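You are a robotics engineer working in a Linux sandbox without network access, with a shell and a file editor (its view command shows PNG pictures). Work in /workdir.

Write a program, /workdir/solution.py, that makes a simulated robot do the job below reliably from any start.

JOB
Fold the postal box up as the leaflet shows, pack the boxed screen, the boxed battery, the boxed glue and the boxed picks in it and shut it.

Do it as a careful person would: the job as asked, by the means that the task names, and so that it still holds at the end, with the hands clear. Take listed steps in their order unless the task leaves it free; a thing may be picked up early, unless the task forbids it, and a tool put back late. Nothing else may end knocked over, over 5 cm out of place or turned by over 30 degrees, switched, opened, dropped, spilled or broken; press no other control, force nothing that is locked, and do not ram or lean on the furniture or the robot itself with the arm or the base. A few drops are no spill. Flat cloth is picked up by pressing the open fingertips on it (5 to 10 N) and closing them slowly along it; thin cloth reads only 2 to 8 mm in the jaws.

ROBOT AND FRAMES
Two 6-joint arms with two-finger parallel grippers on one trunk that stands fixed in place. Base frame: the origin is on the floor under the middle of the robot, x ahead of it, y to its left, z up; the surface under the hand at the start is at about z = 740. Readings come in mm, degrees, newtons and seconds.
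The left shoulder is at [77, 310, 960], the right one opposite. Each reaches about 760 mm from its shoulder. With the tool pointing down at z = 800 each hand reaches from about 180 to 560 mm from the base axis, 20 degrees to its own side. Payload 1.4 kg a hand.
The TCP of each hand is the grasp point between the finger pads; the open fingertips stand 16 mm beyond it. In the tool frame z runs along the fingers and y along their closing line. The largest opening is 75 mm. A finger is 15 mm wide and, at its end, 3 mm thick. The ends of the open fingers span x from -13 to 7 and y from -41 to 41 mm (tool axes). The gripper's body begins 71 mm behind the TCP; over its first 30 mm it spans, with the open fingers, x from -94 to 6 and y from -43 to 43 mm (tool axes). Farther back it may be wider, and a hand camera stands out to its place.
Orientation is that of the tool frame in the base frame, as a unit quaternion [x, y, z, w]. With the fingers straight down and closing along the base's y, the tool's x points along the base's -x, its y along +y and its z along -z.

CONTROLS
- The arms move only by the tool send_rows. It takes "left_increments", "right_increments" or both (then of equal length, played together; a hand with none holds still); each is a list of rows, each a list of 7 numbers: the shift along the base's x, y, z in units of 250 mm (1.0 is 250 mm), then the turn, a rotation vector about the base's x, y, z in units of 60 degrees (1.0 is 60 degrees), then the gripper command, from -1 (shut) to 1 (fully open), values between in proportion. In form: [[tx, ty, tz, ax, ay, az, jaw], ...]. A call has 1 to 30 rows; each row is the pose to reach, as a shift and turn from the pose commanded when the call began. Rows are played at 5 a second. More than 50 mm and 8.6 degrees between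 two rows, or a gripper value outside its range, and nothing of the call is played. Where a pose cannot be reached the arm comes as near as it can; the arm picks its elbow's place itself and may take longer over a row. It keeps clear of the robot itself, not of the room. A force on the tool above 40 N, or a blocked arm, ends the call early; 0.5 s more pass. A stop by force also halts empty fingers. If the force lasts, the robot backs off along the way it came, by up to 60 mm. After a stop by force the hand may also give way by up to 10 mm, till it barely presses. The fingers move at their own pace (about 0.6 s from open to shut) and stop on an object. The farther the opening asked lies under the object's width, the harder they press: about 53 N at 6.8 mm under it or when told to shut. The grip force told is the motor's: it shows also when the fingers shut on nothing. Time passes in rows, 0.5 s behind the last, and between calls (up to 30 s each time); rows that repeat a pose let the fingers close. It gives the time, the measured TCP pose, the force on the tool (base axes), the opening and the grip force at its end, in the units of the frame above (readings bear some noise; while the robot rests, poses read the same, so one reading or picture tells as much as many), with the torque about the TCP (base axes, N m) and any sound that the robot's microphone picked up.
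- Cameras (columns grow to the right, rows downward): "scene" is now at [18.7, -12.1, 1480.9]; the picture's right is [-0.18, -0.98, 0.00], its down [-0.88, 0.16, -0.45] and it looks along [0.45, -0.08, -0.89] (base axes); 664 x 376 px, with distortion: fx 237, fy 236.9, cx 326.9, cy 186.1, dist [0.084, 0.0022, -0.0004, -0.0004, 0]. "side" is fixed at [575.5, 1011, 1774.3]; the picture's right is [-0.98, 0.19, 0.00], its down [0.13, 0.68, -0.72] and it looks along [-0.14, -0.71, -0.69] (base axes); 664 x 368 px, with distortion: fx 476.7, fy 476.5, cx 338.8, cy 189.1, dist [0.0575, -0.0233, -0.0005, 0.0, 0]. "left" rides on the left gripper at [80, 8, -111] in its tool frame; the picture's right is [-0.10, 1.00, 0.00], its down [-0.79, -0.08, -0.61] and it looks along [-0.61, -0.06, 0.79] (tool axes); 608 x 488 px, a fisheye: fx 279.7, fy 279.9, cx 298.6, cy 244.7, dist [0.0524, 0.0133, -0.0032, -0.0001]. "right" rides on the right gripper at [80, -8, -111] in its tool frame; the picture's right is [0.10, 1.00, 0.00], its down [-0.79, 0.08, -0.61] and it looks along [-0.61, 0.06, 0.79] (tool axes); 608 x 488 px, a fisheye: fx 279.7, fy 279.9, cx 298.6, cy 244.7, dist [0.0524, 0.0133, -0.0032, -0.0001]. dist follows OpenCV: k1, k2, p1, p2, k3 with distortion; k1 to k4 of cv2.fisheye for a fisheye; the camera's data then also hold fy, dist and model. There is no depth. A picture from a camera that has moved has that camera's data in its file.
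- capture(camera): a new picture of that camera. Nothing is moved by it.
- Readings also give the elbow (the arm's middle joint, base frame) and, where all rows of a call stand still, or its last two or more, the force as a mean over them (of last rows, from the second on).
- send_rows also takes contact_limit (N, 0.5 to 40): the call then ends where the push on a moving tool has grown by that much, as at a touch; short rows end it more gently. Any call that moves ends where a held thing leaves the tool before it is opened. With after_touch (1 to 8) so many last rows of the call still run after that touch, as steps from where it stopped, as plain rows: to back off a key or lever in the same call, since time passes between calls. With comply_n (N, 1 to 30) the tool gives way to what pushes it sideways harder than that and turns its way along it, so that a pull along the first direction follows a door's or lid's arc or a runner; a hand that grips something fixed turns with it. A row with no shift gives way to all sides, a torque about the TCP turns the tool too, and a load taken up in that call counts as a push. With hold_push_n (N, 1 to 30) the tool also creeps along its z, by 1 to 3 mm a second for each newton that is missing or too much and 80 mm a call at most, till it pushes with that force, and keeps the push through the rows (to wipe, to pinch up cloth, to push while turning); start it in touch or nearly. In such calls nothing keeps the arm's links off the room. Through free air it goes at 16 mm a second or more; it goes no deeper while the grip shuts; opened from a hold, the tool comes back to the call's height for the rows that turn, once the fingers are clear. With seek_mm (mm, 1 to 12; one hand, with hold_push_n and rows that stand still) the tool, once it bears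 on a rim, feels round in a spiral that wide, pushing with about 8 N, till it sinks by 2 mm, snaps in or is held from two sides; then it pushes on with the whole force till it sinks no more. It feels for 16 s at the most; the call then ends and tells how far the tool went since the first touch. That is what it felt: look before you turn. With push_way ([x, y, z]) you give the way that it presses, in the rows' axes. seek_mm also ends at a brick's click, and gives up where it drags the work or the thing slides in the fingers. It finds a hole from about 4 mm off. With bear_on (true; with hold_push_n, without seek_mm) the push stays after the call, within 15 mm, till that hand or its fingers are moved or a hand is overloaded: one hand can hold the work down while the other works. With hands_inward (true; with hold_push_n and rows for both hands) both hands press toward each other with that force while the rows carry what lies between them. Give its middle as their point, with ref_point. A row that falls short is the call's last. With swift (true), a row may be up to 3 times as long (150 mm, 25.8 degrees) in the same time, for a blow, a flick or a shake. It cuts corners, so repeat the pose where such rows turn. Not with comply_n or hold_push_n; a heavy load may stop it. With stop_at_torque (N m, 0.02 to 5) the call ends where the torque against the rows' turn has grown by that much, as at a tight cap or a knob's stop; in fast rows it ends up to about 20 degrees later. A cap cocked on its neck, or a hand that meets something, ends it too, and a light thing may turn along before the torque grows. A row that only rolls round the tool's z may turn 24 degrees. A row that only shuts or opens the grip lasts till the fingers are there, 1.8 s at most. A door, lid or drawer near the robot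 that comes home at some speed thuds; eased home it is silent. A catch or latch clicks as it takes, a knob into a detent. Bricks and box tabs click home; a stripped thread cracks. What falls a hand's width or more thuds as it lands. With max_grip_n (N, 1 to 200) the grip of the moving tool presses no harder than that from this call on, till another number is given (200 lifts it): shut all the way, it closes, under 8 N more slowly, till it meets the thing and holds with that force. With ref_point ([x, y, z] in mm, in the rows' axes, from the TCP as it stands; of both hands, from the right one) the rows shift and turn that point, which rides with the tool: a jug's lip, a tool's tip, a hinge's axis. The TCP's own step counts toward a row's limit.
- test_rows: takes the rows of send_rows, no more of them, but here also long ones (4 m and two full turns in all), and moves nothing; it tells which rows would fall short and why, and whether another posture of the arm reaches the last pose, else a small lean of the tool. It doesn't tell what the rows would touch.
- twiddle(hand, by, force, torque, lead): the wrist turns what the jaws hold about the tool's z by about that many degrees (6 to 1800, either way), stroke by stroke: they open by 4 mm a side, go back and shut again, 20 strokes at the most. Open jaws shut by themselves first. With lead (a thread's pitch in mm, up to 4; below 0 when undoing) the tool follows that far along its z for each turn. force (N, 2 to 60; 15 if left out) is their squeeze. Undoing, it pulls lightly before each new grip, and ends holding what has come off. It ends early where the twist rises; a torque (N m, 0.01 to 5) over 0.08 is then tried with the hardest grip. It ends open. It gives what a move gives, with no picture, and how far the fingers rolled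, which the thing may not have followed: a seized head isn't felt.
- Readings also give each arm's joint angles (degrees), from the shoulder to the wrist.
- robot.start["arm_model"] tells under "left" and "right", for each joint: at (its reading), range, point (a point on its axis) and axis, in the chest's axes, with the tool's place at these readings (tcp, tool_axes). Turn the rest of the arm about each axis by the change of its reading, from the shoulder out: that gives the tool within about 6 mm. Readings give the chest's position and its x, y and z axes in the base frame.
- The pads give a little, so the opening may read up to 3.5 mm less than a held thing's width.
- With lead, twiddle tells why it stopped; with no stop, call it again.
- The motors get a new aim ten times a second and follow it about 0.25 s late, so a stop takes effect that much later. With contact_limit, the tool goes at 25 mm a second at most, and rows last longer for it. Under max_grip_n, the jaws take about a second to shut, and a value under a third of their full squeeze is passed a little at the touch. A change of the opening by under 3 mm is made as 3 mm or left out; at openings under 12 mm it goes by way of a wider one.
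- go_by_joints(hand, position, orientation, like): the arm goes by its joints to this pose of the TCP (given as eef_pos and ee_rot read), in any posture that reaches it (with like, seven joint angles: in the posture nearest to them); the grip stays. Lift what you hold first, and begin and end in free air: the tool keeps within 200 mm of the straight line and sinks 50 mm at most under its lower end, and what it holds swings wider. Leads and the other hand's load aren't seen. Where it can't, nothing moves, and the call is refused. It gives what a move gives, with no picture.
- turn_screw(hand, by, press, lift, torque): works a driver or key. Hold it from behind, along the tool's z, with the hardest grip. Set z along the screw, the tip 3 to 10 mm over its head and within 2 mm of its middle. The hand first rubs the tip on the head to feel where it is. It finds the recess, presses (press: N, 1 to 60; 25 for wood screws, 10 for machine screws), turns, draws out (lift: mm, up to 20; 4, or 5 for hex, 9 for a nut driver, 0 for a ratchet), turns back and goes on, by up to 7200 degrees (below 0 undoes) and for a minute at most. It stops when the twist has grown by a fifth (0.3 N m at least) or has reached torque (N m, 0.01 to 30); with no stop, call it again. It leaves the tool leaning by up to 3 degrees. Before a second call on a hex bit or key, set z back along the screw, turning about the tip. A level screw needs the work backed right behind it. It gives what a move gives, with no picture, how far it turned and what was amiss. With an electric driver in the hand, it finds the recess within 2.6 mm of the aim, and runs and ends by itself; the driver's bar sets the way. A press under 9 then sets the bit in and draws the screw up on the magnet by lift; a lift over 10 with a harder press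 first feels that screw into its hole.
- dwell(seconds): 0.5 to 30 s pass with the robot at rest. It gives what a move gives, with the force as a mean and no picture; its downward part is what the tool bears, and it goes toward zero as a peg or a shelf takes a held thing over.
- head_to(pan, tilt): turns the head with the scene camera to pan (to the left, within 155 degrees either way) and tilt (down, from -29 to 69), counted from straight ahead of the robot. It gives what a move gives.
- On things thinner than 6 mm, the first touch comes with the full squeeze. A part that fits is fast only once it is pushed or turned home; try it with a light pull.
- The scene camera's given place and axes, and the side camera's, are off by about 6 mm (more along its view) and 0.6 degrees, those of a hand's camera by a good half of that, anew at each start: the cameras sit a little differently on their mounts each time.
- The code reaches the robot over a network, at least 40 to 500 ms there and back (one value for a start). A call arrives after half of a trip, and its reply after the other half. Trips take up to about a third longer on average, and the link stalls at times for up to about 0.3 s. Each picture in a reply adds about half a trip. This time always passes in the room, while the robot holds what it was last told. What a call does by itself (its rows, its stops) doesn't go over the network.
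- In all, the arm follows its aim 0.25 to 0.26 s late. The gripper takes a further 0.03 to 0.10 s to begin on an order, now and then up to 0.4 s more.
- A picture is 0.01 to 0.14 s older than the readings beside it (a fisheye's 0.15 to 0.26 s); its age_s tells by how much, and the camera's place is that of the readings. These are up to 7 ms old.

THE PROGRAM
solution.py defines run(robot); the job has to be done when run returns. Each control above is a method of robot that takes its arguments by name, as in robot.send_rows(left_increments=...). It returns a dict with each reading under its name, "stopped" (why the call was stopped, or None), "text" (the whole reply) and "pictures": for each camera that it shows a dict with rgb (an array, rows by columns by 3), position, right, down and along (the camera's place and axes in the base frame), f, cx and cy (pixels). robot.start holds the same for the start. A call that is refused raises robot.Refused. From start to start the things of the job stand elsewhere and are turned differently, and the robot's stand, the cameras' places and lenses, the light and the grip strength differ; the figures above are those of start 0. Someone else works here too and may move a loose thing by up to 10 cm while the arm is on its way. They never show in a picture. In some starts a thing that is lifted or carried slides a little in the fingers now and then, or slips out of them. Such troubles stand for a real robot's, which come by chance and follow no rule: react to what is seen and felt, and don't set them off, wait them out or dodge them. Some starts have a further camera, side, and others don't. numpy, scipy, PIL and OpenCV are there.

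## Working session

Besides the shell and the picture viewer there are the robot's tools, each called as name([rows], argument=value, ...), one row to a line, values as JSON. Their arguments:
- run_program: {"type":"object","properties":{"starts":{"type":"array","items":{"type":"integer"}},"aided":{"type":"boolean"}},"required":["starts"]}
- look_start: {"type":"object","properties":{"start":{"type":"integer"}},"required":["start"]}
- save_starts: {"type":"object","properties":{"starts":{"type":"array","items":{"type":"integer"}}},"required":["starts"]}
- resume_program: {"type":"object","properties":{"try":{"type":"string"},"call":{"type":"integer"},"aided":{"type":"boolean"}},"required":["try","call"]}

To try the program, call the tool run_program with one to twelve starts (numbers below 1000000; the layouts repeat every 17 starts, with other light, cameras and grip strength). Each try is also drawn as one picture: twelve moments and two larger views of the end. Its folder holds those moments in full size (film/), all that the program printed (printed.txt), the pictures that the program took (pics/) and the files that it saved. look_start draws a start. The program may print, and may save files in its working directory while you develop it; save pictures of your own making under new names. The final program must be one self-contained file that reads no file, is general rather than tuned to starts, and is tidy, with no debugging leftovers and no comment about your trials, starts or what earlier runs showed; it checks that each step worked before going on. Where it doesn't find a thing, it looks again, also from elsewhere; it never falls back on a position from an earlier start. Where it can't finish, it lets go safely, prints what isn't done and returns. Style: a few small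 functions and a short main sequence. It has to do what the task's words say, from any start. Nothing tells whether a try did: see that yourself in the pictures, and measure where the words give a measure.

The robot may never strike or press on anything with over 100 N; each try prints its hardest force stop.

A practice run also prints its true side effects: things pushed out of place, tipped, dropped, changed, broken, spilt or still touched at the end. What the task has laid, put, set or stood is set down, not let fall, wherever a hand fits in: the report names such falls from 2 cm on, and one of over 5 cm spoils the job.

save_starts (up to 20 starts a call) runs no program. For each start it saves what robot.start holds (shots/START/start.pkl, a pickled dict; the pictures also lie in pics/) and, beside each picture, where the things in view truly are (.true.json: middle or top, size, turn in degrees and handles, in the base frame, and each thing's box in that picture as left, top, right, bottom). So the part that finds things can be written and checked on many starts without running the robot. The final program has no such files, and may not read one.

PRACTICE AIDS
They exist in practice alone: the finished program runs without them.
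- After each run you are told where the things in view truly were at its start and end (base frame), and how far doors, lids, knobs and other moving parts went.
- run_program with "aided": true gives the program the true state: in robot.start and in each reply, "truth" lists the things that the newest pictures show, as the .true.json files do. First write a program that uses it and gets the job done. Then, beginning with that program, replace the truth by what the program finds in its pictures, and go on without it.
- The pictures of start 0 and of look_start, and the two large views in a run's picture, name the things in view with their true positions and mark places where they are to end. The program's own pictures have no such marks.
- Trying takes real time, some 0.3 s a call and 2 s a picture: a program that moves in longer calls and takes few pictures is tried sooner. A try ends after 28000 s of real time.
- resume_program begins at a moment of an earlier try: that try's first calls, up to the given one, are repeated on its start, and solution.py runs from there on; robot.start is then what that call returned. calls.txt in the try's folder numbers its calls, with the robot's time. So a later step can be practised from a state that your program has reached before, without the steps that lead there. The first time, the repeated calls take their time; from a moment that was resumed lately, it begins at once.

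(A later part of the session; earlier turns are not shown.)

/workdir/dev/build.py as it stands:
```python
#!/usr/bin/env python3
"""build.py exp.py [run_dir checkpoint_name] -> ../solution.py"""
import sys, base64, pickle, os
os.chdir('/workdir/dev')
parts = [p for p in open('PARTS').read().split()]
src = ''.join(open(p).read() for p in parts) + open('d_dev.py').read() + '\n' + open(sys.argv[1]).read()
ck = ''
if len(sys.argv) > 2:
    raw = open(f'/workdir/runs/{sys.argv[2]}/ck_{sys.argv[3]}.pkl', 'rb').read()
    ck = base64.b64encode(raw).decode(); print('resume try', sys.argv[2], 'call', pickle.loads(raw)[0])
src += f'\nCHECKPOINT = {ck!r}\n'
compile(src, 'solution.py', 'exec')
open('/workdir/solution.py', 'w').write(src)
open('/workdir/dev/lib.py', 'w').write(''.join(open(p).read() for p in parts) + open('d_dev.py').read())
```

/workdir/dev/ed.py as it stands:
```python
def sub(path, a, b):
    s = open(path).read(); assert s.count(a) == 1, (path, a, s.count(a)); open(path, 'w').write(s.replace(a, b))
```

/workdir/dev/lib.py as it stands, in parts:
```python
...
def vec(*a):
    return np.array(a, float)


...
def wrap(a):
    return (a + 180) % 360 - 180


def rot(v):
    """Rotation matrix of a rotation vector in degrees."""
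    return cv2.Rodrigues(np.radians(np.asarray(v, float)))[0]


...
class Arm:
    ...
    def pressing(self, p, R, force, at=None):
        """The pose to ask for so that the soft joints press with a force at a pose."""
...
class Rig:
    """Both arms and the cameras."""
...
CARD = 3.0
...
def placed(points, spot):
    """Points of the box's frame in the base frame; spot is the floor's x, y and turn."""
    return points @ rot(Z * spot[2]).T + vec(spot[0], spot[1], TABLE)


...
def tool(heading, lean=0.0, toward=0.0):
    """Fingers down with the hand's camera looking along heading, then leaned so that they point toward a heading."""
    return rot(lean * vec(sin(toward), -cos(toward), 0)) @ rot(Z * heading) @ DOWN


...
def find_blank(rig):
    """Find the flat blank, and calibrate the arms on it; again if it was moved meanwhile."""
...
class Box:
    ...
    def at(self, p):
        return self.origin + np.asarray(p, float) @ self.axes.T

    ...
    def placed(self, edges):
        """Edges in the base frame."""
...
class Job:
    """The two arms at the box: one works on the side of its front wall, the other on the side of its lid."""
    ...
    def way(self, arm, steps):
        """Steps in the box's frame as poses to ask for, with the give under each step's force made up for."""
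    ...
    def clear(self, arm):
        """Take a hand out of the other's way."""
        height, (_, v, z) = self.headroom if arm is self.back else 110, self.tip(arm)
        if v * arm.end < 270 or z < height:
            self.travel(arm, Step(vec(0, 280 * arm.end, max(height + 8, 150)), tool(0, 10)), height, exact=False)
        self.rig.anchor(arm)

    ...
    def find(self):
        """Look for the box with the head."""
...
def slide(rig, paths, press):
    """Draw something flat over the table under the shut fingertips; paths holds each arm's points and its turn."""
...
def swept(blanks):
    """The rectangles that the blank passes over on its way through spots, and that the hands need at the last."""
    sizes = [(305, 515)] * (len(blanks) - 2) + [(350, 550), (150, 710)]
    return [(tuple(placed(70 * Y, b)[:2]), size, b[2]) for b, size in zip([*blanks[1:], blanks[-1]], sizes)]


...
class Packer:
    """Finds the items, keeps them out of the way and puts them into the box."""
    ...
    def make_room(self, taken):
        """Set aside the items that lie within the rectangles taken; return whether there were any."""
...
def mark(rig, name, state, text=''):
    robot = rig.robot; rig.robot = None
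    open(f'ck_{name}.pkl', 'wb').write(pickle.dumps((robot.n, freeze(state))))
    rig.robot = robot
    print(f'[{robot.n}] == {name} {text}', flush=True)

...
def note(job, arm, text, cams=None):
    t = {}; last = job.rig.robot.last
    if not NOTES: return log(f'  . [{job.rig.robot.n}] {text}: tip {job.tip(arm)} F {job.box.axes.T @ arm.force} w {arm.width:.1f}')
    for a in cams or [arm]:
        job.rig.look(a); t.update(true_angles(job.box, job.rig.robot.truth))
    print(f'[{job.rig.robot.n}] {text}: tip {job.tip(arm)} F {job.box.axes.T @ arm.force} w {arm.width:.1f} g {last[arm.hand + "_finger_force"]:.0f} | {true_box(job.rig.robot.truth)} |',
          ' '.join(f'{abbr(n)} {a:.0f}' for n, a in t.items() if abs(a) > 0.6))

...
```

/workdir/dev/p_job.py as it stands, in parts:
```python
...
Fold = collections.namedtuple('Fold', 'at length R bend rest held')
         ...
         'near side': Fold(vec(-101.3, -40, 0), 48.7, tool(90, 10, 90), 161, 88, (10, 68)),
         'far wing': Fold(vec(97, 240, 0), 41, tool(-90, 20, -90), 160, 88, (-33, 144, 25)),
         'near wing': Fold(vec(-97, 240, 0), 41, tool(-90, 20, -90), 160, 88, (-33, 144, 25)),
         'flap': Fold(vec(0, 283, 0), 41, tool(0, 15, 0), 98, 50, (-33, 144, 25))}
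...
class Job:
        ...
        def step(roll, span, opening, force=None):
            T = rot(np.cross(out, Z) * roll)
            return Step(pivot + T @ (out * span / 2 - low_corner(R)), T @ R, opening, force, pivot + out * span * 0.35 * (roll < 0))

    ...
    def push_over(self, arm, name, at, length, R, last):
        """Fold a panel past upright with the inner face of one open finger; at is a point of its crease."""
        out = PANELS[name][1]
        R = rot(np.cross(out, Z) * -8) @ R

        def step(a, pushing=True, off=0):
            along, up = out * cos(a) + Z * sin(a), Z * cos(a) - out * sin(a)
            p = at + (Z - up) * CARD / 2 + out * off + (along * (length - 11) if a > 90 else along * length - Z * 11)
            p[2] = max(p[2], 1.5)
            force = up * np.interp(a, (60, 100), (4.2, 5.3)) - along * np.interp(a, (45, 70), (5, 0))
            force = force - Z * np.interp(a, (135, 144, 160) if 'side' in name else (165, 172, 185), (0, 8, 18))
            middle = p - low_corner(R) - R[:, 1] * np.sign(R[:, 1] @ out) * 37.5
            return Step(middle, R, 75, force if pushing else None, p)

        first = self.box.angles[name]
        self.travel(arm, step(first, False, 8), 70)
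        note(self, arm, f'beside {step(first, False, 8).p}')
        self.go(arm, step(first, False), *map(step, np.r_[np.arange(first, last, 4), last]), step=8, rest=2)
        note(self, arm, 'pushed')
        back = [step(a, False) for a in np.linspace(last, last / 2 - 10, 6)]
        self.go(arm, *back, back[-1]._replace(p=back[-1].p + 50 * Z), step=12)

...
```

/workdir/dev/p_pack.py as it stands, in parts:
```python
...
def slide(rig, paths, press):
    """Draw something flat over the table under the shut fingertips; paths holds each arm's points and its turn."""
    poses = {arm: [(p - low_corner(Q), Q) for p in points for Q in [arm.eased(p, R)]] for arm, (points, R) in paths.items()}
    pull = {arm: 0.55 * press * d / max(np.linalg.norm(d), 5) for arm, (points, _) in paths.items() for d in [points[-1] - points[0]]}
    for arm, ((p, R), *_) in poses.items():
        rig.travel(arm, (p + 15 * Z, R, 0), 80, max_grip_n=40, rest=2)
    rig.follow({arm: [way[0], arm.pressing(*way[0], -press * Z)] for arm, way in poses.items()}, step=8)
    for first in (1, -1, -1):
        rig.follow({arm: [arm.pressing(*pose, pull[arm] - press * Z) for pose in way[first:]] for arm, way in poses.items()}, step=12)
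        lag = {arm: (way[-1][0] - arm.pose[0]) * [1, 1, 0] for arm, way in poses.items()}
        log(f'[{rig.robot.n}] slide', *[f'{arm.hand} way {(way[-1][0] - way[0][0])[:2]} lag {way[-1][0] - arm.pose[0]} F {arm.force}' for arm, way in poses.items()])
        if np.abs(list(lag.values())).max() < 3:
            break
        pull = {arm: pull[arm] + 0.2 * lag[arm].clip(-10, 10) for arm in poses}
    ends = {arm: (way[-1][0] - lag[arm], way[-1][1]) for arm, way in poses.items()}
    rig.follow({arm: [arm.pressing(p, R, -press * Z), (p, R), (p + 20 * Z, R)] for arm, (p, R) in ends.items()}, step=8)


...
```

```bash
cd /workdir/dev && W=230 ./lg; python3 vw.py . 3 1 - 333-360
```

```text
066_start23
[337] beside [-74.3 234.4  38.3]: tip [-74.3 234.5  38.3] F [-0.1  0.3  0.8] w 75.0 g 0 | 399,-35,749 1 t5 | back 5 NW 84 NBE 84 flap 22 FBE 82 NS 89 FW 85 FS 89 inner 89
[339] pushed: tip [-27.7 235.9  18.7] F [-0.2  1.9  0.3] w 75.0 g 0 | 399,-35,749 1 t5 | back 5 NBE 84 flap 22 NW 84 FBE 82 FW 85 NS 89 FS 89 inner 89
[345] look l [389.2 -30.7] 1.4 q0.92 | 399,-36,741 1 t0 | NW 66/66
3 (488, 1824, 3)
```

View /tmp/a.png

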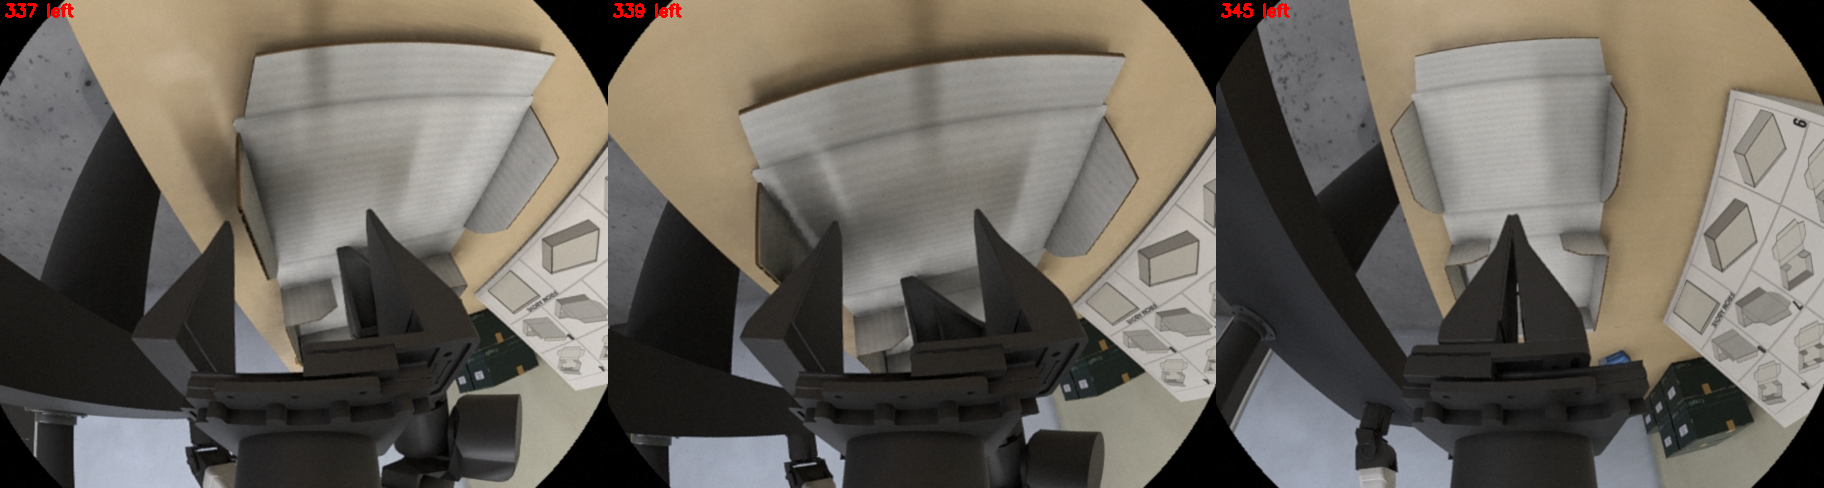

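```bash
cd /workdir/dev && cat > t11.py <<'E'
from ed import sub
sub('p_job.py', '''            force = force - Z * np.interp(a, (135, 144, 160)''', '''            force *= (a - first) / (last - first) if first > 60 else 1
            force = force - Z * np.interp(a, (135, 144, 160)''')
sub('p_job.py', '''        note(self, arm, f'beside {step(first, False, 8).p}')
''', '')
sub('p_job.py', "Fold(vec(97, 240, 0), 41, tool(-90, 20, -90), 160,", "Fold(vec(97, 240, 0), 41, tool(-90, 20, -90), 162,")
sub('p_job.py', "Fold(vec(-97, 240, 0), 41, tool(-90, 20, -90), 160,", "Fold(vec(-97, 240, 0), 41, tool(-90, 20, -90), 163,")
E
./py t11.py; for s in 18 19 21 22 23 24 26 28 30 31; do echo "-- $s"; W=190 ./lg 064_start$s | sed -n '1,/== 0/p' | grep -A5 'centre from' | grep 'centre\|look\|slide' ; done
```

```text
-- 18
centre from [436.5  35.7 155.3] off [-43.5  -7.7  24.7] shifts [-62.3  -3.6  67.4 -32. ]
[68] slide left way [-73.8 -29.9] lag [ 0.1 -1.1  1.6] F [ 7.   5.8 15.1] right way [ 76.5 -23.6] lag [5.5 5.9 0.7] F [-5.9 -2.6 12.4]
[69] slide left way [-73.8 -29.9] lag [1.7 0.6 1.1] F [ 6.4  5.9 17.4] right way [ 76.5 -23.6] lag [0.2 4.6 0.2] F [-6.4 -1.7 11.6]
[70] slide left way [-73.8 -29.9] lag [1.5 1.1 0.8] F [ 5.8  4.5 14.7] right way [ 76.5 -23.6] lag [-0.2  3.7  0.4] F [-4.4 -1.7 12.2]
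[74] look l [406.   24.7] -5.2 q0.92 | 404,25,742 175 t0 | 
centre from [406.   24.7 174.8] off [-13.    3.3   5.2] shifts [-17.1   3.5  11.1   2.2]
[79] slide left way [-24.   -2.3] lag [-0.4 -2.   1.2] F [ 6.   2.4 12.3] right way [15.4 -1. ] lag [-0.2  2.8  0.1] F [-5.6 -0.8  9.4]
[83] look l [397.7  27.2] -0.9 q0.97 | 395,27,742 179 t0 | 
-- 19
centre from [371.   59.4 191. ] off [ 22.  -31.4 -11. ] shifts [ 30.6 -30.5 -28.6 -36.3]
[69] slide left way [ 34.5 -31.1] lag [ 5.  -4.5  0.6] F [-5.3  7.  14.6] right way [-33.6 -28.5] lag [-2.2  2.5  1. ] F [ 5.4  0.6 12.9]
[70] slide left way [ 34.5 -31.1] lag [ 3.5 -3.1  0.5] F [-6.1  7.7 13.7] right way [-33.6 -28.5] lag [-1.   2.2  1.1] F [ 3.7 -0.2 14.1]
[71] slide left way [ 34.5 -31.1] lag [-5.5  1.9  0.1] F [-2.7  5.7 11.6] right way [-33.6 -28.5] lag [0.7 2.7 0.8] F [ 5.   0.9 12.5]
[75] look l [390.1  30.7] 1.8 q0.96 | 392,28,742 -179 t0 | 
-- 21
centre from [448.5  75.3   1.8] off [ -55.5 -103.3   -1.8] shifts [ -56.9 -103.3  -47.1 -103.2]
[67] slide right way [ -61.7 -110.1] lag [-1.7  3.7  3. ] F [ 4.2  1.5 12.3] left way [ -51.1 -110. ] lag [-1.1 -4.1  0.9] F [ 4.5  8.9 20.4]
[68] slide right way [ -61.7 -110.1] lag [-0.3  4.1  3.1] F [ 2.3  2.2 12. ] left way [ -51.1 -110. ] lag [-0.9 -2.9  0.5] F [ 3.3 10.4 18.6]
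[69] slide right way [ -61.7 -110.1] lag [0.3 4.2 2.8] F [ 3.8  0.9 13.1] left way [ -51.1 -110. ] lag [-0.4 -2.8  0.4] F [ 3.1  8.7 17.6]
[73] look r [396.4 -17.4] 0.8 q0.97 | 390,-23,742 0 t0 | 
-- 22
centre from [409.9  83.  146.2] off [-16.9 -55.   33.8] shifts [-41.9 -47.4 130.5 -99.8]
[62] slide left way [-54.4 -84.5] lag [1.3 0.2 0.5] F [ 2.3  4.4 10.1] right way [150.1 -70.6] lag [4.8 7.4 1.2] F [-6.6  0.1  9.4]
[63] slide left way [-54.4 -84.5] lag [1.4 1.1 0.7] F [ 4.   6.  14.9] right way [150.1 -70.6] lag [1.7 6.1 0.6] F [-3.6 -1.3 11.3]
[64] slide left way [-54.4 -84.5] lag [1.1 1.3 0.7] F [ 3.6  4.9 13.2] right way [150.1 -70.6] lag [0.5 4.8 0.7] F [-5.1 -2.3 10.1]
[68] look l [392.   31.9] -6.2 q0.96 | 388,38,742 175 t0 | 
centre from [392.   31.9 173.8] off [ 1.  -3.9  6.2] shifts [-3.8 -3.7 29.6 -5.5]
[73] slide left way [ -5.1 -11.6] lag [-0.3 -1.2  0.3] F [ 2.6  5.1 11. ] right way [36.9 -8.8] lag [7.5 5.7 0.7] F [-6.4 -1.8 10.8]
[74] slide left way [ -5.1 -11.6] lag [-0.3 -0.7  0.4] F [ 1.5  5.  10.6] right way [36.9 -8.8] lag [4.  5.2 0.5] F [-6.2 -1.7 10.8]
[75] slide left way [ -5.1 -11.6] lag [-0.   0.5  0.5] F [ 3.6  5.5 13.7] right way [36.9 -8.8] lag [-0.   3.5  0.7] F [-7.1 -2.8 11.5]
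[79] look l [395.4  26.5] -0.6 q0.93 | 392,33,742 -179 t0 | 
-- 23
centre from [ 388.1 -101.2   24.4] off [  4.9  73.2 -24.4] shifts [-13.7  69.2 114.3  96.8]
[58] slide right way [-19.6  99.3] lag [-0.2  1.3  0.4] F [ 1.4 -6.8 15. ] left way [128.2  77.8] lag [ 2.3 -5.7  1.7] F [-4.9 -1.  10.5]
[59] slide right way [-19.6  99.3] lag [-0.2  0.8  0.4] F [ 2.2 -5.8 13.1] left way [128.2  77.8] lag [ 0.9 -5.3  1.4] F [-4.7  0.6 10.6]
[60] slide right way [-19.6  99.3] lag [-0.  -0.1  0.2] F [ 1.9 -5.7 12.8] left way [128.2  77.8] lag [-0.2 -4.3  1.5] F [-5.4  0.8 11. ]
[64] look r [392.3 -32.8] 3.7 q0.95 | 402,-38,742 3 t0 | 
centre from [392.3 -32.8   3.7] off [ 0.7  4.8 -3.7] shifts [-2.2  4.7 17.6  5.4]
[69] slide right way [-3.1 11. ] lag [-0.1  0.8  0.5] F [ 2.1 -6.  12. ] left way [24.1  9.8] lag [ 1.2 -4.5  0.4] F [-4.5 -0.6  9. ]
[70] slide right way [-3.1 11. ] lag [-0.4  0.6  0.4] F [ 2.8 -7.  14.6] left way [24.1  9.8] lag [ 0.9 -3.6  0.3] F [-4.6  0.1  8.1]
[71] slide right way [-3.1 11. ] lag [-0.3  0.7  0.3] F [ 3.2 -6.1 13.7] left way [24.1  9.8] lag [ 1.  -3.2  0.3] F [-5.2  1.5 10.6]
[75] look r [394.1 -25.1] 0.3 q0.97 | 404,-30,742 -1 t0 | 
-- 24
centre from [444.6  46.5 -12. ] off [-51.6 -74.5  12. ] shifts [ -42.3  -75.5 -106.6  -68.8]
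[68] slide right way [-46.9 -93.9] lag [-0.9  4.1  2.9] F [ 3.1  2.7 11.8] left way [-116.5  -87.2] lag [-8.3 -5.3  1.6] F [ 6.3  9.6 22.7]
[69] slide right way [-46.9 -93.9] lag [1.5 6.3 3.1] F [ 2.2  0.3 12.7] left way [-116.5  -87.2] lag [-3.2 -2.4  1.5] F [ 7.8  6.3 17.6]
[70] slide right way [-46.9 -93.9] lag [2.1 5.9 2.9] F [ 2.5 -1.6 13.6] left way [-116.5  -87.2] lag [-1.7 -1.9  1.2] F [ 9.3  7.6 17.7]
[74] look r [392.5 -21.4] -3.9 q0.95 | 388,-23,742 -4 t0 | 
centre from [392.5 -21.4  -3.9] off [ 0.5 -6.6  3.9] shifts [  3.6  -6.7 -17.3  -6. ]
[79] slide right way [  4.8 -13.3] lag [-1.   5.8  2.7] F [-1.   3.3 11.1] left way [-24.  -13.7] lag [-1.9 -3.   1.4] F [ 6.6  5.4 13.5]
[80] slide right way [  4.8 -13.3] lag [-1.   5.5  2.8] F [-2.5  1.2 10.4] left way [-24.  -13.7] lag [-1.6 -2.7  1.4] F [ 5.2  5.3 14. ]
[81] slide right way [  4.8 -13.3] lag [-0.8  5.5  2.4] F [ 1.2  1.  11.7] left way [-24.  -13.7] lag [-0.6 -2.1  1.3] F [ 5.3  5.1 15.6]
[85] look r [392.4 -30. ] -0.9 q0.96 | 388,-32,742 -1 t0 | 
-- 26
centre from [465.9  18.4  -1.2] off [-72.9 -46.4   1.2] shifts [-72.  -46.4 -78.5 -46.4]
[69] slide right way [-78.7 -52.1] lag [5.1 4.6 2.4] F [ 4.8 -0.1 12.8] left way [-85.9 -52. ] lag [-5.9 -0.8  0.4] F [ 6.2  6.3 16.8]
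[70] slide right way [-78.7 -52.1] lag [3.8 4.3 2.1] F [ 2.7 -1.  12. ] left way [-85.9 -52. ] lag [-4.5 -0.1  0.6] F [ 8.8  6.3 20.1]
[71] slide right way [-78.7 -52.1] lag [3.4 3.9 2. ] F [ 2.3 -1.2 12.3] left way [-85.9 -52. ] lag [-2.9  0.7  0.8] F [ 7.3  6.7 17.7]
[75] look r [396.5 -23.2] -1.9 q0.94 | 394,-20,742 -1 t0 | 
-- 28
centre from [404.6 -70.6 -24.4] off [-11.6  42.6  24.4] shifts [   7.    38.6 -121.    66.2]
[79] slide right way [ 3.9 23.7] lag [ 6.5  0.6 -0.6] F [-1.8 -5.  10.9] left way [-135.7   44.9] lag [-20.1  -3.    0.9] F [ 9.3  3.7 18.7]
[80] slide right way [ 3.9 23.7] lag [ 5.5  0.3 -0.6] F [-3.8 -4.   8.5] left way [-135.7   44.9] lag [-12.5  -3.5   1. ] F [ 9.8  2.9 21. ]
[81] slide right way [ 3.9 23.7] lag [ 1.4 -1.5 -1. ] F [-2.9 -5.  10.3] left way [-135.7   44.9] lag [ 5.2 -3.4  0.6] F [ 9.3  4.1 17.6]
[85] look r [390.2 -30.6] -3.0 q0.95 | 391,-32,742 -3 t0 | 
-- 30
centre from [376.  -99.5  -3.9] off [17.  71.5  3.9] shifts [20.1 71.4 -1.1 72.1]
[57] slide right way [22.1 76.7] lag [ 3.6  2.  -0.6] F [-2.5 -6.8 13.2] left way [-1.3 75.9] lag [-1.5 -2.6  0.9] F [ 0.2 -3.4  8.6]
[58] slide right way [22.1 76.7] lag [ 3.2  1.6 -0.8] F [-1.6 -7.7 15.1] left way [-1.3 75.9] lag [-1.4 -2.5  0.9] F [ 0.4 -1.8  9.5]
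[59] slide right way [22.1 76.7] lag [ 1.8 -0.3 -0.9] F [-4.  -6.3 11.8] left way [-1.3 75.9] lag [-1.1 -2.7  0.9] F [ 0.8 -1.8 10.9]
[63] look r [386.9 -37. ] -1.7 q0.94 | 383,-38,742 -2 t0 | 
centre from [386.9 -37.   -1.7] off [6.1 9.  1.7] shifts [ 7.4  9.  -1.5  9.1]
[68] slide right way [11.6 12.2] lag [ 2.3  2.8 -0.6] F [-5.  -7.4 15.6] left way [-2.4 11.9] lag [-0.5 -0.9  0.8] F [ 1.8 -3.2  9.5]
[72] look r [391.5 -27.6] -0.2 q0.95 | 387,-29,742 0 t0 | 
-- 31
centre from [ 378.  -122.2   19.6] off [ 15.   94.2 -19.6] shifts [ -0.2  91.6 104.  109.6]
[58] slide right way [ -3.  116.2] lag [ 1.   1.4 -1. ] F [ 2.3 -7.1 17.1] left way [115.3  96.8] lag [-2.4 -5.9  1.3] F [-4.2 -1.7  9. ]
[59] slide right way [ -3.  116.2] lag [ 1.1  1.1 -0.9] F [ 0.7 -8.6 15.7] left way [115.3  96.8] lag [-2.5 -5.4  1.1] F [-1.6  0.1 10.1]
[60] slide right way [ -3.  116.2] lag [ 0.9  0.9 -1. ] F [ 2.5 -9.9 19.3] left way [115.3  96.8] lag [-2.2 -3.3  1.2] F [-2.4 -0.1  9.2]
[64] look r [388.4 -31.8] 2.4 q0.97 | 396,-36,742 2 t0 | 
centre from [388.4 -31.8   2.4] off [ 4.6  3.8 -2.4] shifts [ 2.7  3.8 15.9  4.1]
[69] slide right way [3.8 8.1] lag [-2.1 -0.7 -0.9] F [-2.9 -7.8 13.6] left way [22.5  7.6] lag [-1.3 -4.3  0.8] F [-4.7  0.   8.6]
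[70] slide right way [3.8 8.1] lag [-2.1 -0.9 -1. ] F [-1.5 -6.2 12.9] left way [22.5  7.6] lag [-1.3 -3.8  0.5] F [-2.3  0.5 10.4]
[71] slide right way [3.8 8.1] lag [-1.8 -0.7 -0.8] F [-1.2 -5.8 13.2] left way [22.5  7.6] lag [-0.9 -2.6  0.5] F [-5.1  1.4 11.2]
[75] look r [395.5 -24.2] -0.2 q0.94 | 403,-28,742 0 t0 | 
```

```bash
cd /workdir/dev && cat > e38.py <<'E'
NOTES = False
def main(robot, state):
    if state:
        first, job, packer = state; rig = job.rig; rig.robot = robot
    else:
        rig = Rig(robot); job = Job(rig, find_blank(rig)); packer = Packer(job)
        spot = job.box.spot
        off = vec(*(job.home - spot)[:2], wrap(job.home[2] - spot[2]))
        packer.make_room(swept(np.linspace(spot, spot + off, 5)))
        mark(rig, 'a', (0, job, packer))
    for tag, Rf in (('x22', lambda s: tool(0, 22, -90 * s)), ('y22', lambda s: tool(-90 * s, 22, -90 * s)), ('vert', lambda s: tool(0)), ('y10', lambda s: tool(0, 10, 0))):
        for d in (-8, 8):
            spot = job.box.spot
            pivot = placed(265 * Y, spot)
            paths = {}
            for arm, v in {job.front: -45, job.back: 265}.items():
                u = np.clip(345 - job.box.at(v * Y)[0], -55, 55)
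                p = placed(vec(-u * job.box.side, v, CARD), spot)
                paths[arm] = np.array([pivot + rot(Z * a) @ (p - pivot) for a in np.linspace(0, d, 5)]), Rf(arm.side)
                job.clear(arm)
            slide(rig, paths, 9)
            job.find()
            print('##', tag, d, 'turned', wrap(job.box.spot[2] - spot[2]).round(1))
E
python3 build.py e38.py
```

```text
(no output)
```

run_program(starts=[32], aided=true)

```text
start 32: the program ran to its end; ended at 305 s after 129 calls; force stops 0; side effects: none; picture: runs/067_start32/film.png
truly, at the start (base frame, mm): postal box middle [455.0, -5.0, 741.0], turned 16.0 degrees; boxed screen middle [448.0, 527.0, 749.0], turned 141.0 degrees; postal box inside top [454.0, -4.0, 743.0], turned 16.0 degrees; boxed battery middle [600.0, 364.0, 749.0], turned 153.0 degrees; boxed glue middle [408.0, -443.0, 750.0], turned 59.0 degrees; boxed picks middle [564.0, -243.0, 748.0], turned 77.0 degrees; postal box left side middle [334.0, -39.0, 741.0], turned to 0.0 degrees (shut 90.0, open 0.0); postal box left front ear middle [363.0, -143.0, 741.0], turned to -0.0 degrees (shut 90.0, open 0.0); postal box left back ear middle [306.0, 62.0, 741.0], turned to 0.0 degrees (shut 90.0, open 0.0); postal box left lid wing middle [287.0, 165.0, 741.0], turned to 0.0 degrees (shut 90.0, open 0.0); postal box front wall middle [483.0, -107.0, 741.0], turned to -0.0 degrees (shut 90.0, open 0.0); postal box wall top middle [491.0, -133.0, 741.0], turned to -0.0 degrees (shut 90.0, open 0.0); postal box inner wall middle [498.0, -159.0, 741.0], turned to -0.0 degrees (shut 90.0, open 0.0); postal box lid middle [399.0, 193.0, 741.0], turned to -0.0 degrees (shut 90.0, open 0.0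); postal box back wall middle [426.0, 97.0, 741.0], turned to -0.0 degrees (shut 90.0, open 0.0); postal box lid flap middle [373.0, 286.0, 741.0], turned to 0.0 degrees (shut 90.0, open 0.0)
truly, at the end (base frame, mm): postal box middle [470.0, -3.0, 742.0], turned 18.0 degrees; boxed screen middle [448.0, 527.0, 749.0], turned 141.0 degrees; postal box inside top [470.0, -1.0, 743.0], turned 18.0 degrees; boxed battery middle [600.0, 364.0, 749.0], turned 153.0 degrees; boxed glue middle [408.0, -443.0, 750.0], turned 59.0 degrees; boxed picks middle [332.0, -494.0, 748.0], turned 90.0 degrees; postal box lid flap middle [376.0, 285.0, 742.0], turned to 0.1 degrees (shut 90.0, open 0.0); postal box left lid wing middle [295.0, 160.0, 742.0], turned to 0.0 degrees (shut 90.0, open 0.0); postal box lid middle [406.0, 193.0, 741.0], turned to -0.0 degrees (shut 90.0, open 0.0); postal box left front ear middle [385.0, -144.0, 742.0], turned to 0.0 degrees (shut 90.0, open 0.0); postal box right lid wing middle [515.0, 232.0, 742.0], turned to 0.0 degrees (shut 90.0, open 0.0)
truly, parts that move: postal box left side turns from 90 (shut) to 0 (open) degrees: 0 at the start, 0 to 0 on the way, 0 at the end; postal box left front ear turns from 90 (shut) to 0 (open) degrees: -0 at the start, -0 to -0 on the way, 0 at the end; postal box left back ear turns from 90 (shut) to 0 (open) degrees: 0 at the start, 0 to 0 on the way, 0 at the end; postal box left lid wing turns from 90 (shut) to 0 (open) degrees: 0 at the start, 0 to 0 on the way, 0 at the end; postal box front wall turns from 90 (shut) to 0 (open) degrees: -0 at the start, -0 to -0 on the way, 0 at the end; postal box wall top turns from 90 (shut) to 0 (open) degrees: -0 at the start, -0 to -0 on the way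, 0 at the end; postal box inner wall turns from 90 (shut) to 0 (open) degrees: -0 at the start, -0 to -0 on the way, 0 at the end; postal box lid turns from 90 (shut) to 0 (open) degrees: -0 at the start, -0 to -0 on the way, -0 at the end
```

```bash
cd /workdir/dev && W=200 ./lg | grep -v TIGHT
```

```text
067_start32
search 0.957225 [455.3 -11.3  16. ]
moved [-0.1  0.  -0. ]
[40] scan screen miss 0.9 [456.5 524.9 740.   49.9] | [448.0, 527.0, 749.0] 51.0 t0
[40] scan battery miss 2.3 [605.1 362.7 740.   65.2] | [600.0, 364.0, 749.0] 63.0 t0
[42] scan glue miss 1.0 [ 404.2 -443.9  740.   148.3] | [408.0, -443.0, 750.0] -31.0 t0
[42] scan picks miss 0.9 [ 562.9 -247.4  740.   165.5] | [564.0, -243.0, 748.0] -13.0 t0
[44] close picks miss 0.5 [ 563.6 -246.3  740.   166.1] | [564.0, -243.0, 748.0] -13.0 t0
[47] grip picks w 44.0 err [-0.  -0.5  0.8] lean 12.0
[50] put picks w 44.0 err [-3.   1.4 -0.2] [ 0.4 -0.3 -0.5]
[52] close picks miss 0.5 [ 328.9 -493.1  740.   179.1] | [332.0, -494.0, 748.0] 0.0 t0
[52] == a 
[57] slide right way [-43.9  -0.6] lag [1.9 0.9 0.8] F [ 6.6  0.  12.6] left way [-1.2  6.2] lag [ 1.8 -3.3  1.2] F [ 1.2 -1.6 11.5]
[58] slide right way [-43.9  -0.6] lag [2.6 0.3 1.1] F [ 5.  -2.  13.6] left way [-1.2  6.2] lag [ 1.5 -3.2  1.1] F [ 1.3 -1.3 12.6]
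[59] slide right way [-43.9  -0.6] lag [2.4 0.6 1.1] F [ 5.9 -1.2 12.3] left way [-1.2  6.2] lag [ 1.6 -3.   1.2] F [ 1.9 -0.8 12.5]
[63] look S [443.5  -9.2] 12.1 q1.02 | 441,-5,742 13 t0 | 
## x22 -8 turned -2.7
[67] slide right way [43.7  4.6] lag [2.  4.5 1.4] F [-5.8 -1.8  8.9] left way [ 1.7 -5.8] lag [-1.4  0.9  0.5] F [-0.7  4.3  9.9]
[68] slide right way [43.7  4.6] lag [-2.7  2.6  0.7] F [-4.7 -2.1  7.9] left way [ 1.7 -5.8] lag [-1.4  1.   0.3] F [ 0.2  5.3 10.6]
[72] look S [458.1  -9.3] 14.9 q1.00 | 455,-5,742 16 t0 | 
## x22 8 turned 2.8
[76] slide right way [-43.9  -0.6] lag [-4.9 -1.3  1.7] F [ 6.2 -0.5 11.1] left way [-1.2  6.2] lag [ 3.  -2.   1.3] F [ 1.1 -4.  13.9]
[77] slide right way [-43.9  -0.6] lag [ 0.5 -0.3  2.6] F [ 5.9  0.4 11.3] left way [-1.2  6.2] lag [ 2.5 -1.8  1.2] F [-0.4 -3.1 13. ]
[81] look S [449.9  -9.3] 13.3 q1.04 | 447,-5,742 14 t0 | 
## y22 -8 turned -1.6
[85] slide right way [43.6  5.6] lag [6.4 6.  1.3] F [-5.1 -2.7 10.6] left way [ 1.8 -5.8] lag [-1.8  2.5  0.2] F [-0.4  4.3 10.6]
[86] slide right way [43.6  5.6] lag [-14.1  -2.8  -0.7] F [ 1.2  0.7 -0.5] left way [ 1.8 -5.8] lag [-1.7  2.4  0.4] F [-0.7  2.6 10.1]
[87] slide right way [43.6  5.6] lag [-21.3  -5.7  -0.1] F [1.2 1.  3.6] left way [ 1.8 -5.8] lag [-1.6  2.2  0.5] F [-0.7  0.8 10.3]
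[91] look S [470.3  -7.3] 17.0 q1.01 | 467,-3,742 18 t0 | 
## y22 8 turned 3.6
[95] slide right way [-43.9  -2.2] lag [-2.5 -2.9  1.6] F [ 7.1  0.  15.8] left way [-1.5  6.5] lag [ 1.5 -2.5  0.8] F [ 2.2 -5.9 13.9]
[99] look S [454.7  -7.9] 14.2 q0.99 | 452,-4,742 15 t0 | 
## vert -8 turned -2.7
[103] slide right way [43.5  6.2] lag [-1.5  1.1  1.6] F [-6.1 -3.5  7.9] left way [ 1.9 -5.9] lag [-4.7  5.7  0.7] F [-3.3  4.   8.3]
[104] slide right way [43.5  6.2] lag [-1.5  0.8  1.4] F [-5.4 -2.9  8.6] left way [ 1.9 -5.9] lag [-4.8  5.1  0.8] F [-0.6  2.7  8.8]
[105] slide right way [43.5  6.2] lag [-1.4  0.6  1.2] F [-0.6  0.  11.1] left way [ 1.9 -5.9] lag [-4.4  4.6  0.8] F [ 3.   0.9 12.6]
[109] look S [472.4  -7.2] 17.3 q1.00 | 469,-3,742 18 t0 | 
## vert 8 turned 3.1
[113] slide right way [-43.9  -2.5] lag [-3.4 -3.4  1.5] F [ 7.4  1.3 12.4] left way [-1.6  6.6] lag [ 3.5 -2.6  1. ] F [ 0.9 -4.2 12.4]
[114] slide right way [-43.9  -2.5] lag [ 0.2 -2.4  2.3] F [ 5.6  0.2 12.9] left way [-1.6  6.6] lag [ 3.  -2.7  0.9] F [ 0.7 -2.4 12.6]
[115] slide right way [-43.9  -2.5] lag [ 1.7 -1.8  2.3] F [ 6.   2.3 11.7] left way [-1.6  6.6] lag [ 2.8 -2.4  1. ] F [ 0.2 -2.9 10.5]
[119] look S [456.4  -7.3] 14.2 q1.02 | 453,-3,742 15 t0 | 
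## y10 -8 turned -3.1
[123] slide right way [43.5  6.2] lag [1.7 2.2 1.3] F [-5.  -2.3  8.3] left way [ 2.  -6.1] lag [-0.9  3.8  0.6] F [-1.7  3.5  8. ]
[124] slide right way [43.5  6.2] lag [-1.9  0.8  1. ] F [-4.4 -3.2  7.3] left way [ 2.  -6.1] lag [-1.   3.6  0.6] F [-0.9  3.  10.2]
[125] slide right way [43.5  6.2] lag [-2.5  0.2  0.8] F [-2.7 -0.9  9.4] left way [ 2.  -6.1] lag [-1.   3.3  0.7] F [ 0.2  1.7 11.2]
[129] look S [473.6  -6.8] 17.4 q0.98 | 470,-3,742 18 t0 | 
## y10 8 turned 3.2
```

```bash
cd /workdir/dev && cat > t11.py <<'E'
from ed import sub
sub('p_pack.py', '''    pull = {arm: 0.55 * press * d / max(np.linalg.norm(d), 5) for arm, (points, _) in paths.items() for d in [points[-1] - points[0]]}
''', '''    ways = {arm: points[-1] - points[0] for arm, (points, _) in paths.items()}
    longest = np.linalg.norm(list(ways.values()), axis=1).max()
    press = {arm: max(press * np.linalg.norm(way) / longest, 2.5) for arm, way in ways.items()}
    pull = {arm: 0.55 * press[arm] * way / max(np.linalg.norm(way), 5) for arm, way in ways.items()}
''')
sub('p_pack.py', "arm.pressing(*way[0], -press * Z)]", "arm.pressing(*way[0], -press[arm] * Z)]")
sub('p_pack.py', "pull[arm] - press * Z)", "pull[arm] - press[arm] * Z)")
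sub('p_pack.py', "[arm.pressing(p, R, -press * Z), (p, R)", "[arm.pressing(p, R, -press[arm] * Z), (p, R)")
sub('e38.py', "for tag, Rf in (('x22', lambda s: tool(0, 22, -90 * s)), ('y22', lambda s: tool(-90 * s, 22, -90 * s)), ('vert', lambda s: tool(0)), ('y10', lambda s: tool(0, 10, 0))):",
 "Rf = lambda s: tool(0, 22, -90 * s)\n    for tag in (9, 14, 20):")
sub('e38.py', "slide(rig, paths, 9)", "slide(rig, paths, tag)")
E
./py t11.py; python3 build.py e38.py 067_start32 a
```

```text
resume try 067_start32 call 52
```

resume_program(try="067_start32", call=52, aided=true)

```text
start 32: the program ran to its end; ended at 253 s after 57 calls; force stops 0; side effects: none; picture: runs/068_start32/film.png
truly, at the start (base frame, mm): postal box middle [455.0, -5.0, 741.0], turned 16.0 degrees; boxed screen middle [448.0, 527.0, 749.0], turned 141.0 degrees; postal box inside top [454.0, -4.0, 743.0], turned 16.0 degrees; boxed battery middle [600.0, 364.0, 749.0], turned 153.0 degrees; boxed glue middle [408.0, -443.0, 750.0], turned 59.0 degrees; boxed picks middle [564.0, -243.0, 748.0], turned 77.0 degrees; postal box left side middle [334.0, -39.0, 741.0], turned to 0.0 degrees (shut 90.0, open 0.0); postal box left front ear middle [363.0, -143.0, 741.0], turned to -0.0 degrees (shut 90.0, open 0.0); postal box left back ear middle [306.0, 62.0, 741.0], turned to 0.0 degrees (shut 90.0, open 0.0); postal box left lid wing middle [287.0, 165.0, 741.0], turned to 0.0 degrees (shut 90.0, open 0.0); postal box front wall middle [483.0, -107.0, 741.0], turned to -0.0 degrees (shut 90.0, open 0.0); postal box wall top middle [491.0, -133.0, 741.0], turned to -0.0 degrees (shut 90.0, open 0.0); postal box inner wall middle [498.0, -159.0, 741.0],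 turned to -0.0 degrees (shut 90.0, open 0.0); postal box lid middle [399.0, 193.0, 741.0], turned to -0.0 degrees (shut 90.0, open 0.0); postal box back wall middle [426.0, 97.0, 741.0], turned to -0.0 degrees (shut 90.0, open 0.0); postal box lid flap middle [373.0, 286.0, 741.0], turned to 0.0 degrees (shut 90.0, open 0.0)
truly, at the end (base frame, mm): postal box middle [463.0, 12.0, 742.0], turned 17.0 degrees; boxed screen middle [448.0, 527.0, 749.0], turned 141.0 degrees; postal box inside top [462.0, 13.0, 743.0], turned 17.0 degrees; boxed battery middle [600.0, 364.0, 749.0], turned 153.0 degrees; boxed glue middle [408.0, -443.0, 750.0], turned 59.0 degrees; boxed picks middle [332.0, -494.0, 748.0], turned 90.0 degrees; postal box lid flap middle [374.0, 301.0, 742.0], turned to 0.0 degrees (shut 90.0, open 0.0); postal box left lid wing middle [291.0, 178.0, 742.0], turned to 0.0 degrees (shut 90.0, open 0.0); postal box lid middle [402.0, 209.0, 741.0], turned to -0.0 degrees (shut 90.0, open 0.0); postal box right lid wing middle [512.0, 246.0, 742.0], turned to 0.0 degrees (shut 90.0, open 0.0); postal box left front ear middle [374.0, -128.0, 742.0], turned to 0.0 degrees (shut 90.0, open 0.0)
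truly, parts that move: postal box left side turns from 90 (shut) to 0 (open) degrees: 0 at the start, 0 to 0 on the way, 0 at the end; postal box left front ear turns from 90 (shut) to 0 (open) degrees: -0 at the start, -0 to -0 on the way, 0 at the end; postal box left back ear turns from 90 (shut) to 0 (open) degrees: 0 at the start, 0 to 0 on the way, 0 at the end; postal box left lid wing turns from 90 (shut) to 0 (open) degrees: 0 at the start, 0 to 0 on the way, 0 at the end; postal box front wall turns from 90 (shut) to 0 (open) degrees: -0 at the start, -0 to -0 on the way, 0 at the end; postal box wall top turns from 90 (shut) to 0 (open) degrees: -0 at the start, -0 to -0 on the way, -0 at the end; postal box inner wall turns from 90 (shut) to 0 (open) degrees: -0 at the start, -0 to -0 on the way, -0 at the end; postal box lid turns from 90 (shut) to 0 (open) degrees: -0 at the start, -0 to -0 on the way, -0 at the end
```

```bash
cd /workdir/dev && W=200 ./lg | grep -v TIGHT
```

```text
068_start32
[57] slide right way [-43.9  -0.6] lag [2.6 1.5 0.7] F [ 5.8 -2.1 13.1] left way [-1.2  6.2] lag [ 1.5 -1.4  0.2] F [-0.3 -0.4  2.1]
[61] look S [436.8 -11.4] 10.7 q1.01 | 434,-8,742 12 t0 | 
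## 9 -8 turned -4.0
[65] slide right way [43.8  3.6] lag [-1.6  2.8  0.8] F [-2.  -2.2 13. ] left way [ 1.5 -5.7] lag [-2.  -0.2 -0.4] F [-0.4  0.3  1.7]
[69] look S [462.2  -3.9] 15.4 q1.00 | 459,0,742 16 t0 | 
## 9 8 turned 4.6
[73] slide right way [-43.9  -1. ] lag [7.1 3.  2.9] F [ 9.3 -2.5 19.9] left way [-1.3  6.4] lag [ 2.1 -1.8  0. ] F [-0.3 -0.4  3.3]
[74] slide right way [-43.9  -1. ] lag [6.6 3.1 2.9] F [ 7.2 -4.  18. ] left way [-1.3  6.4] lag [ 2.  -1.4  0. ] F [-1.3 -0.4  3.1]
[75] slide right way [-43.9  -1. ] lag [5.7 2.8 2.7] F [ 6.4 -3.7 18.6] left way [-1.3  6.4] lag [ 1.7 -1.1  0.1] F [-2.6 -0.8  3.3]
[79] look S [438.6  -5.6] 11.2 q1.02 | 436,-2,742 12 t0 | 
## 14 -8 turned -4.2
[83] slide right way [43.7  3.9] lag [-0.2  5.2  2.1] F [-7.5 -3.9 15.3] left way [ 1.5 -5.7] lag [-0.8 -0.9 -0.1] F [-0.7  1.3  2.7]
[84] slide right way [43.7  3.9] lag [-5.   3.9  1.7] F [-4.2 -5.5 22.3] left way [ 1.5 -5.7] lag [-0.9  0.1 -0. ] F [-0.5  1.   2.5]
[85] slide right way [43.7  3.9] lag [-4.5  2.8  2. ] F [-5.8 -3.8 15.2] left way [ 1.5 -5.7] lag [-0.9  0.1  0.1] F [1.2 2.4 5.6]
[89] look S [467.2   3.4] 16.7 q1.03 | 464,7,742 18 t0 | 
## 14 8 turned 5.5
[93] slide right way [-43.9  -2. ] lag [16.4  6.   5.5] F [11.9 -2.  24.3] left way [-1.4  6.3] lag [ 2.6 -2.5  0.2] F [-1.1 -0.1  3.5]
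[94] slide right way [-43.9  -2. ] lag [15.3  5.6  4.7] F [10.3 -4.8 25.5] left way [-1.4  6.3] lag [ 2.7 -1.7  0.4] F [-0.2  1.4  7.2]
[95] slide right way [-43.9  -2. ] lag [14.2  5.2  4. ] F [ 6.3 -7.  25.6] left way [-1.4  6.3] lag [ 2.5 -1.7  0.4] F [-1.6  1.5  5.5]
[99] look S [435.9  -1.5] 11.1 q1.02 | 433,2,742 12 t0 | 
## 20 -8 turned -5.7
[103] slide right way [43.8  3.8] lag [-3.   5.6  3. ] F [-8.4 -3.1 21.6] left way [ 1.5 -5.4] lag [-2.4  0.2 -0.1] F [-1.2  0.8  1.8]
[104] slide right way [43.8  3.8] lag [-4.6  4.3  2.6] F [-7.8 -5.8 22.9] left way [ 1.5 -5.4] lag [-1.9  0.2  0.1] F [0.  1.3 3.9]
[105] slide right way [43.8  3.8] lag [-4.2  3.9  2.7] F [-8.9 -4.9 22.4] left way [ 1.5 -5.4] lag [-1.7  0.4  0. ] F [0.9 2.3 3.9]
[109] look S [466.2   7.6] 16.2 q1.01 | 463,12,742 17 t0 | 
## 20 8 turned 5.2
```

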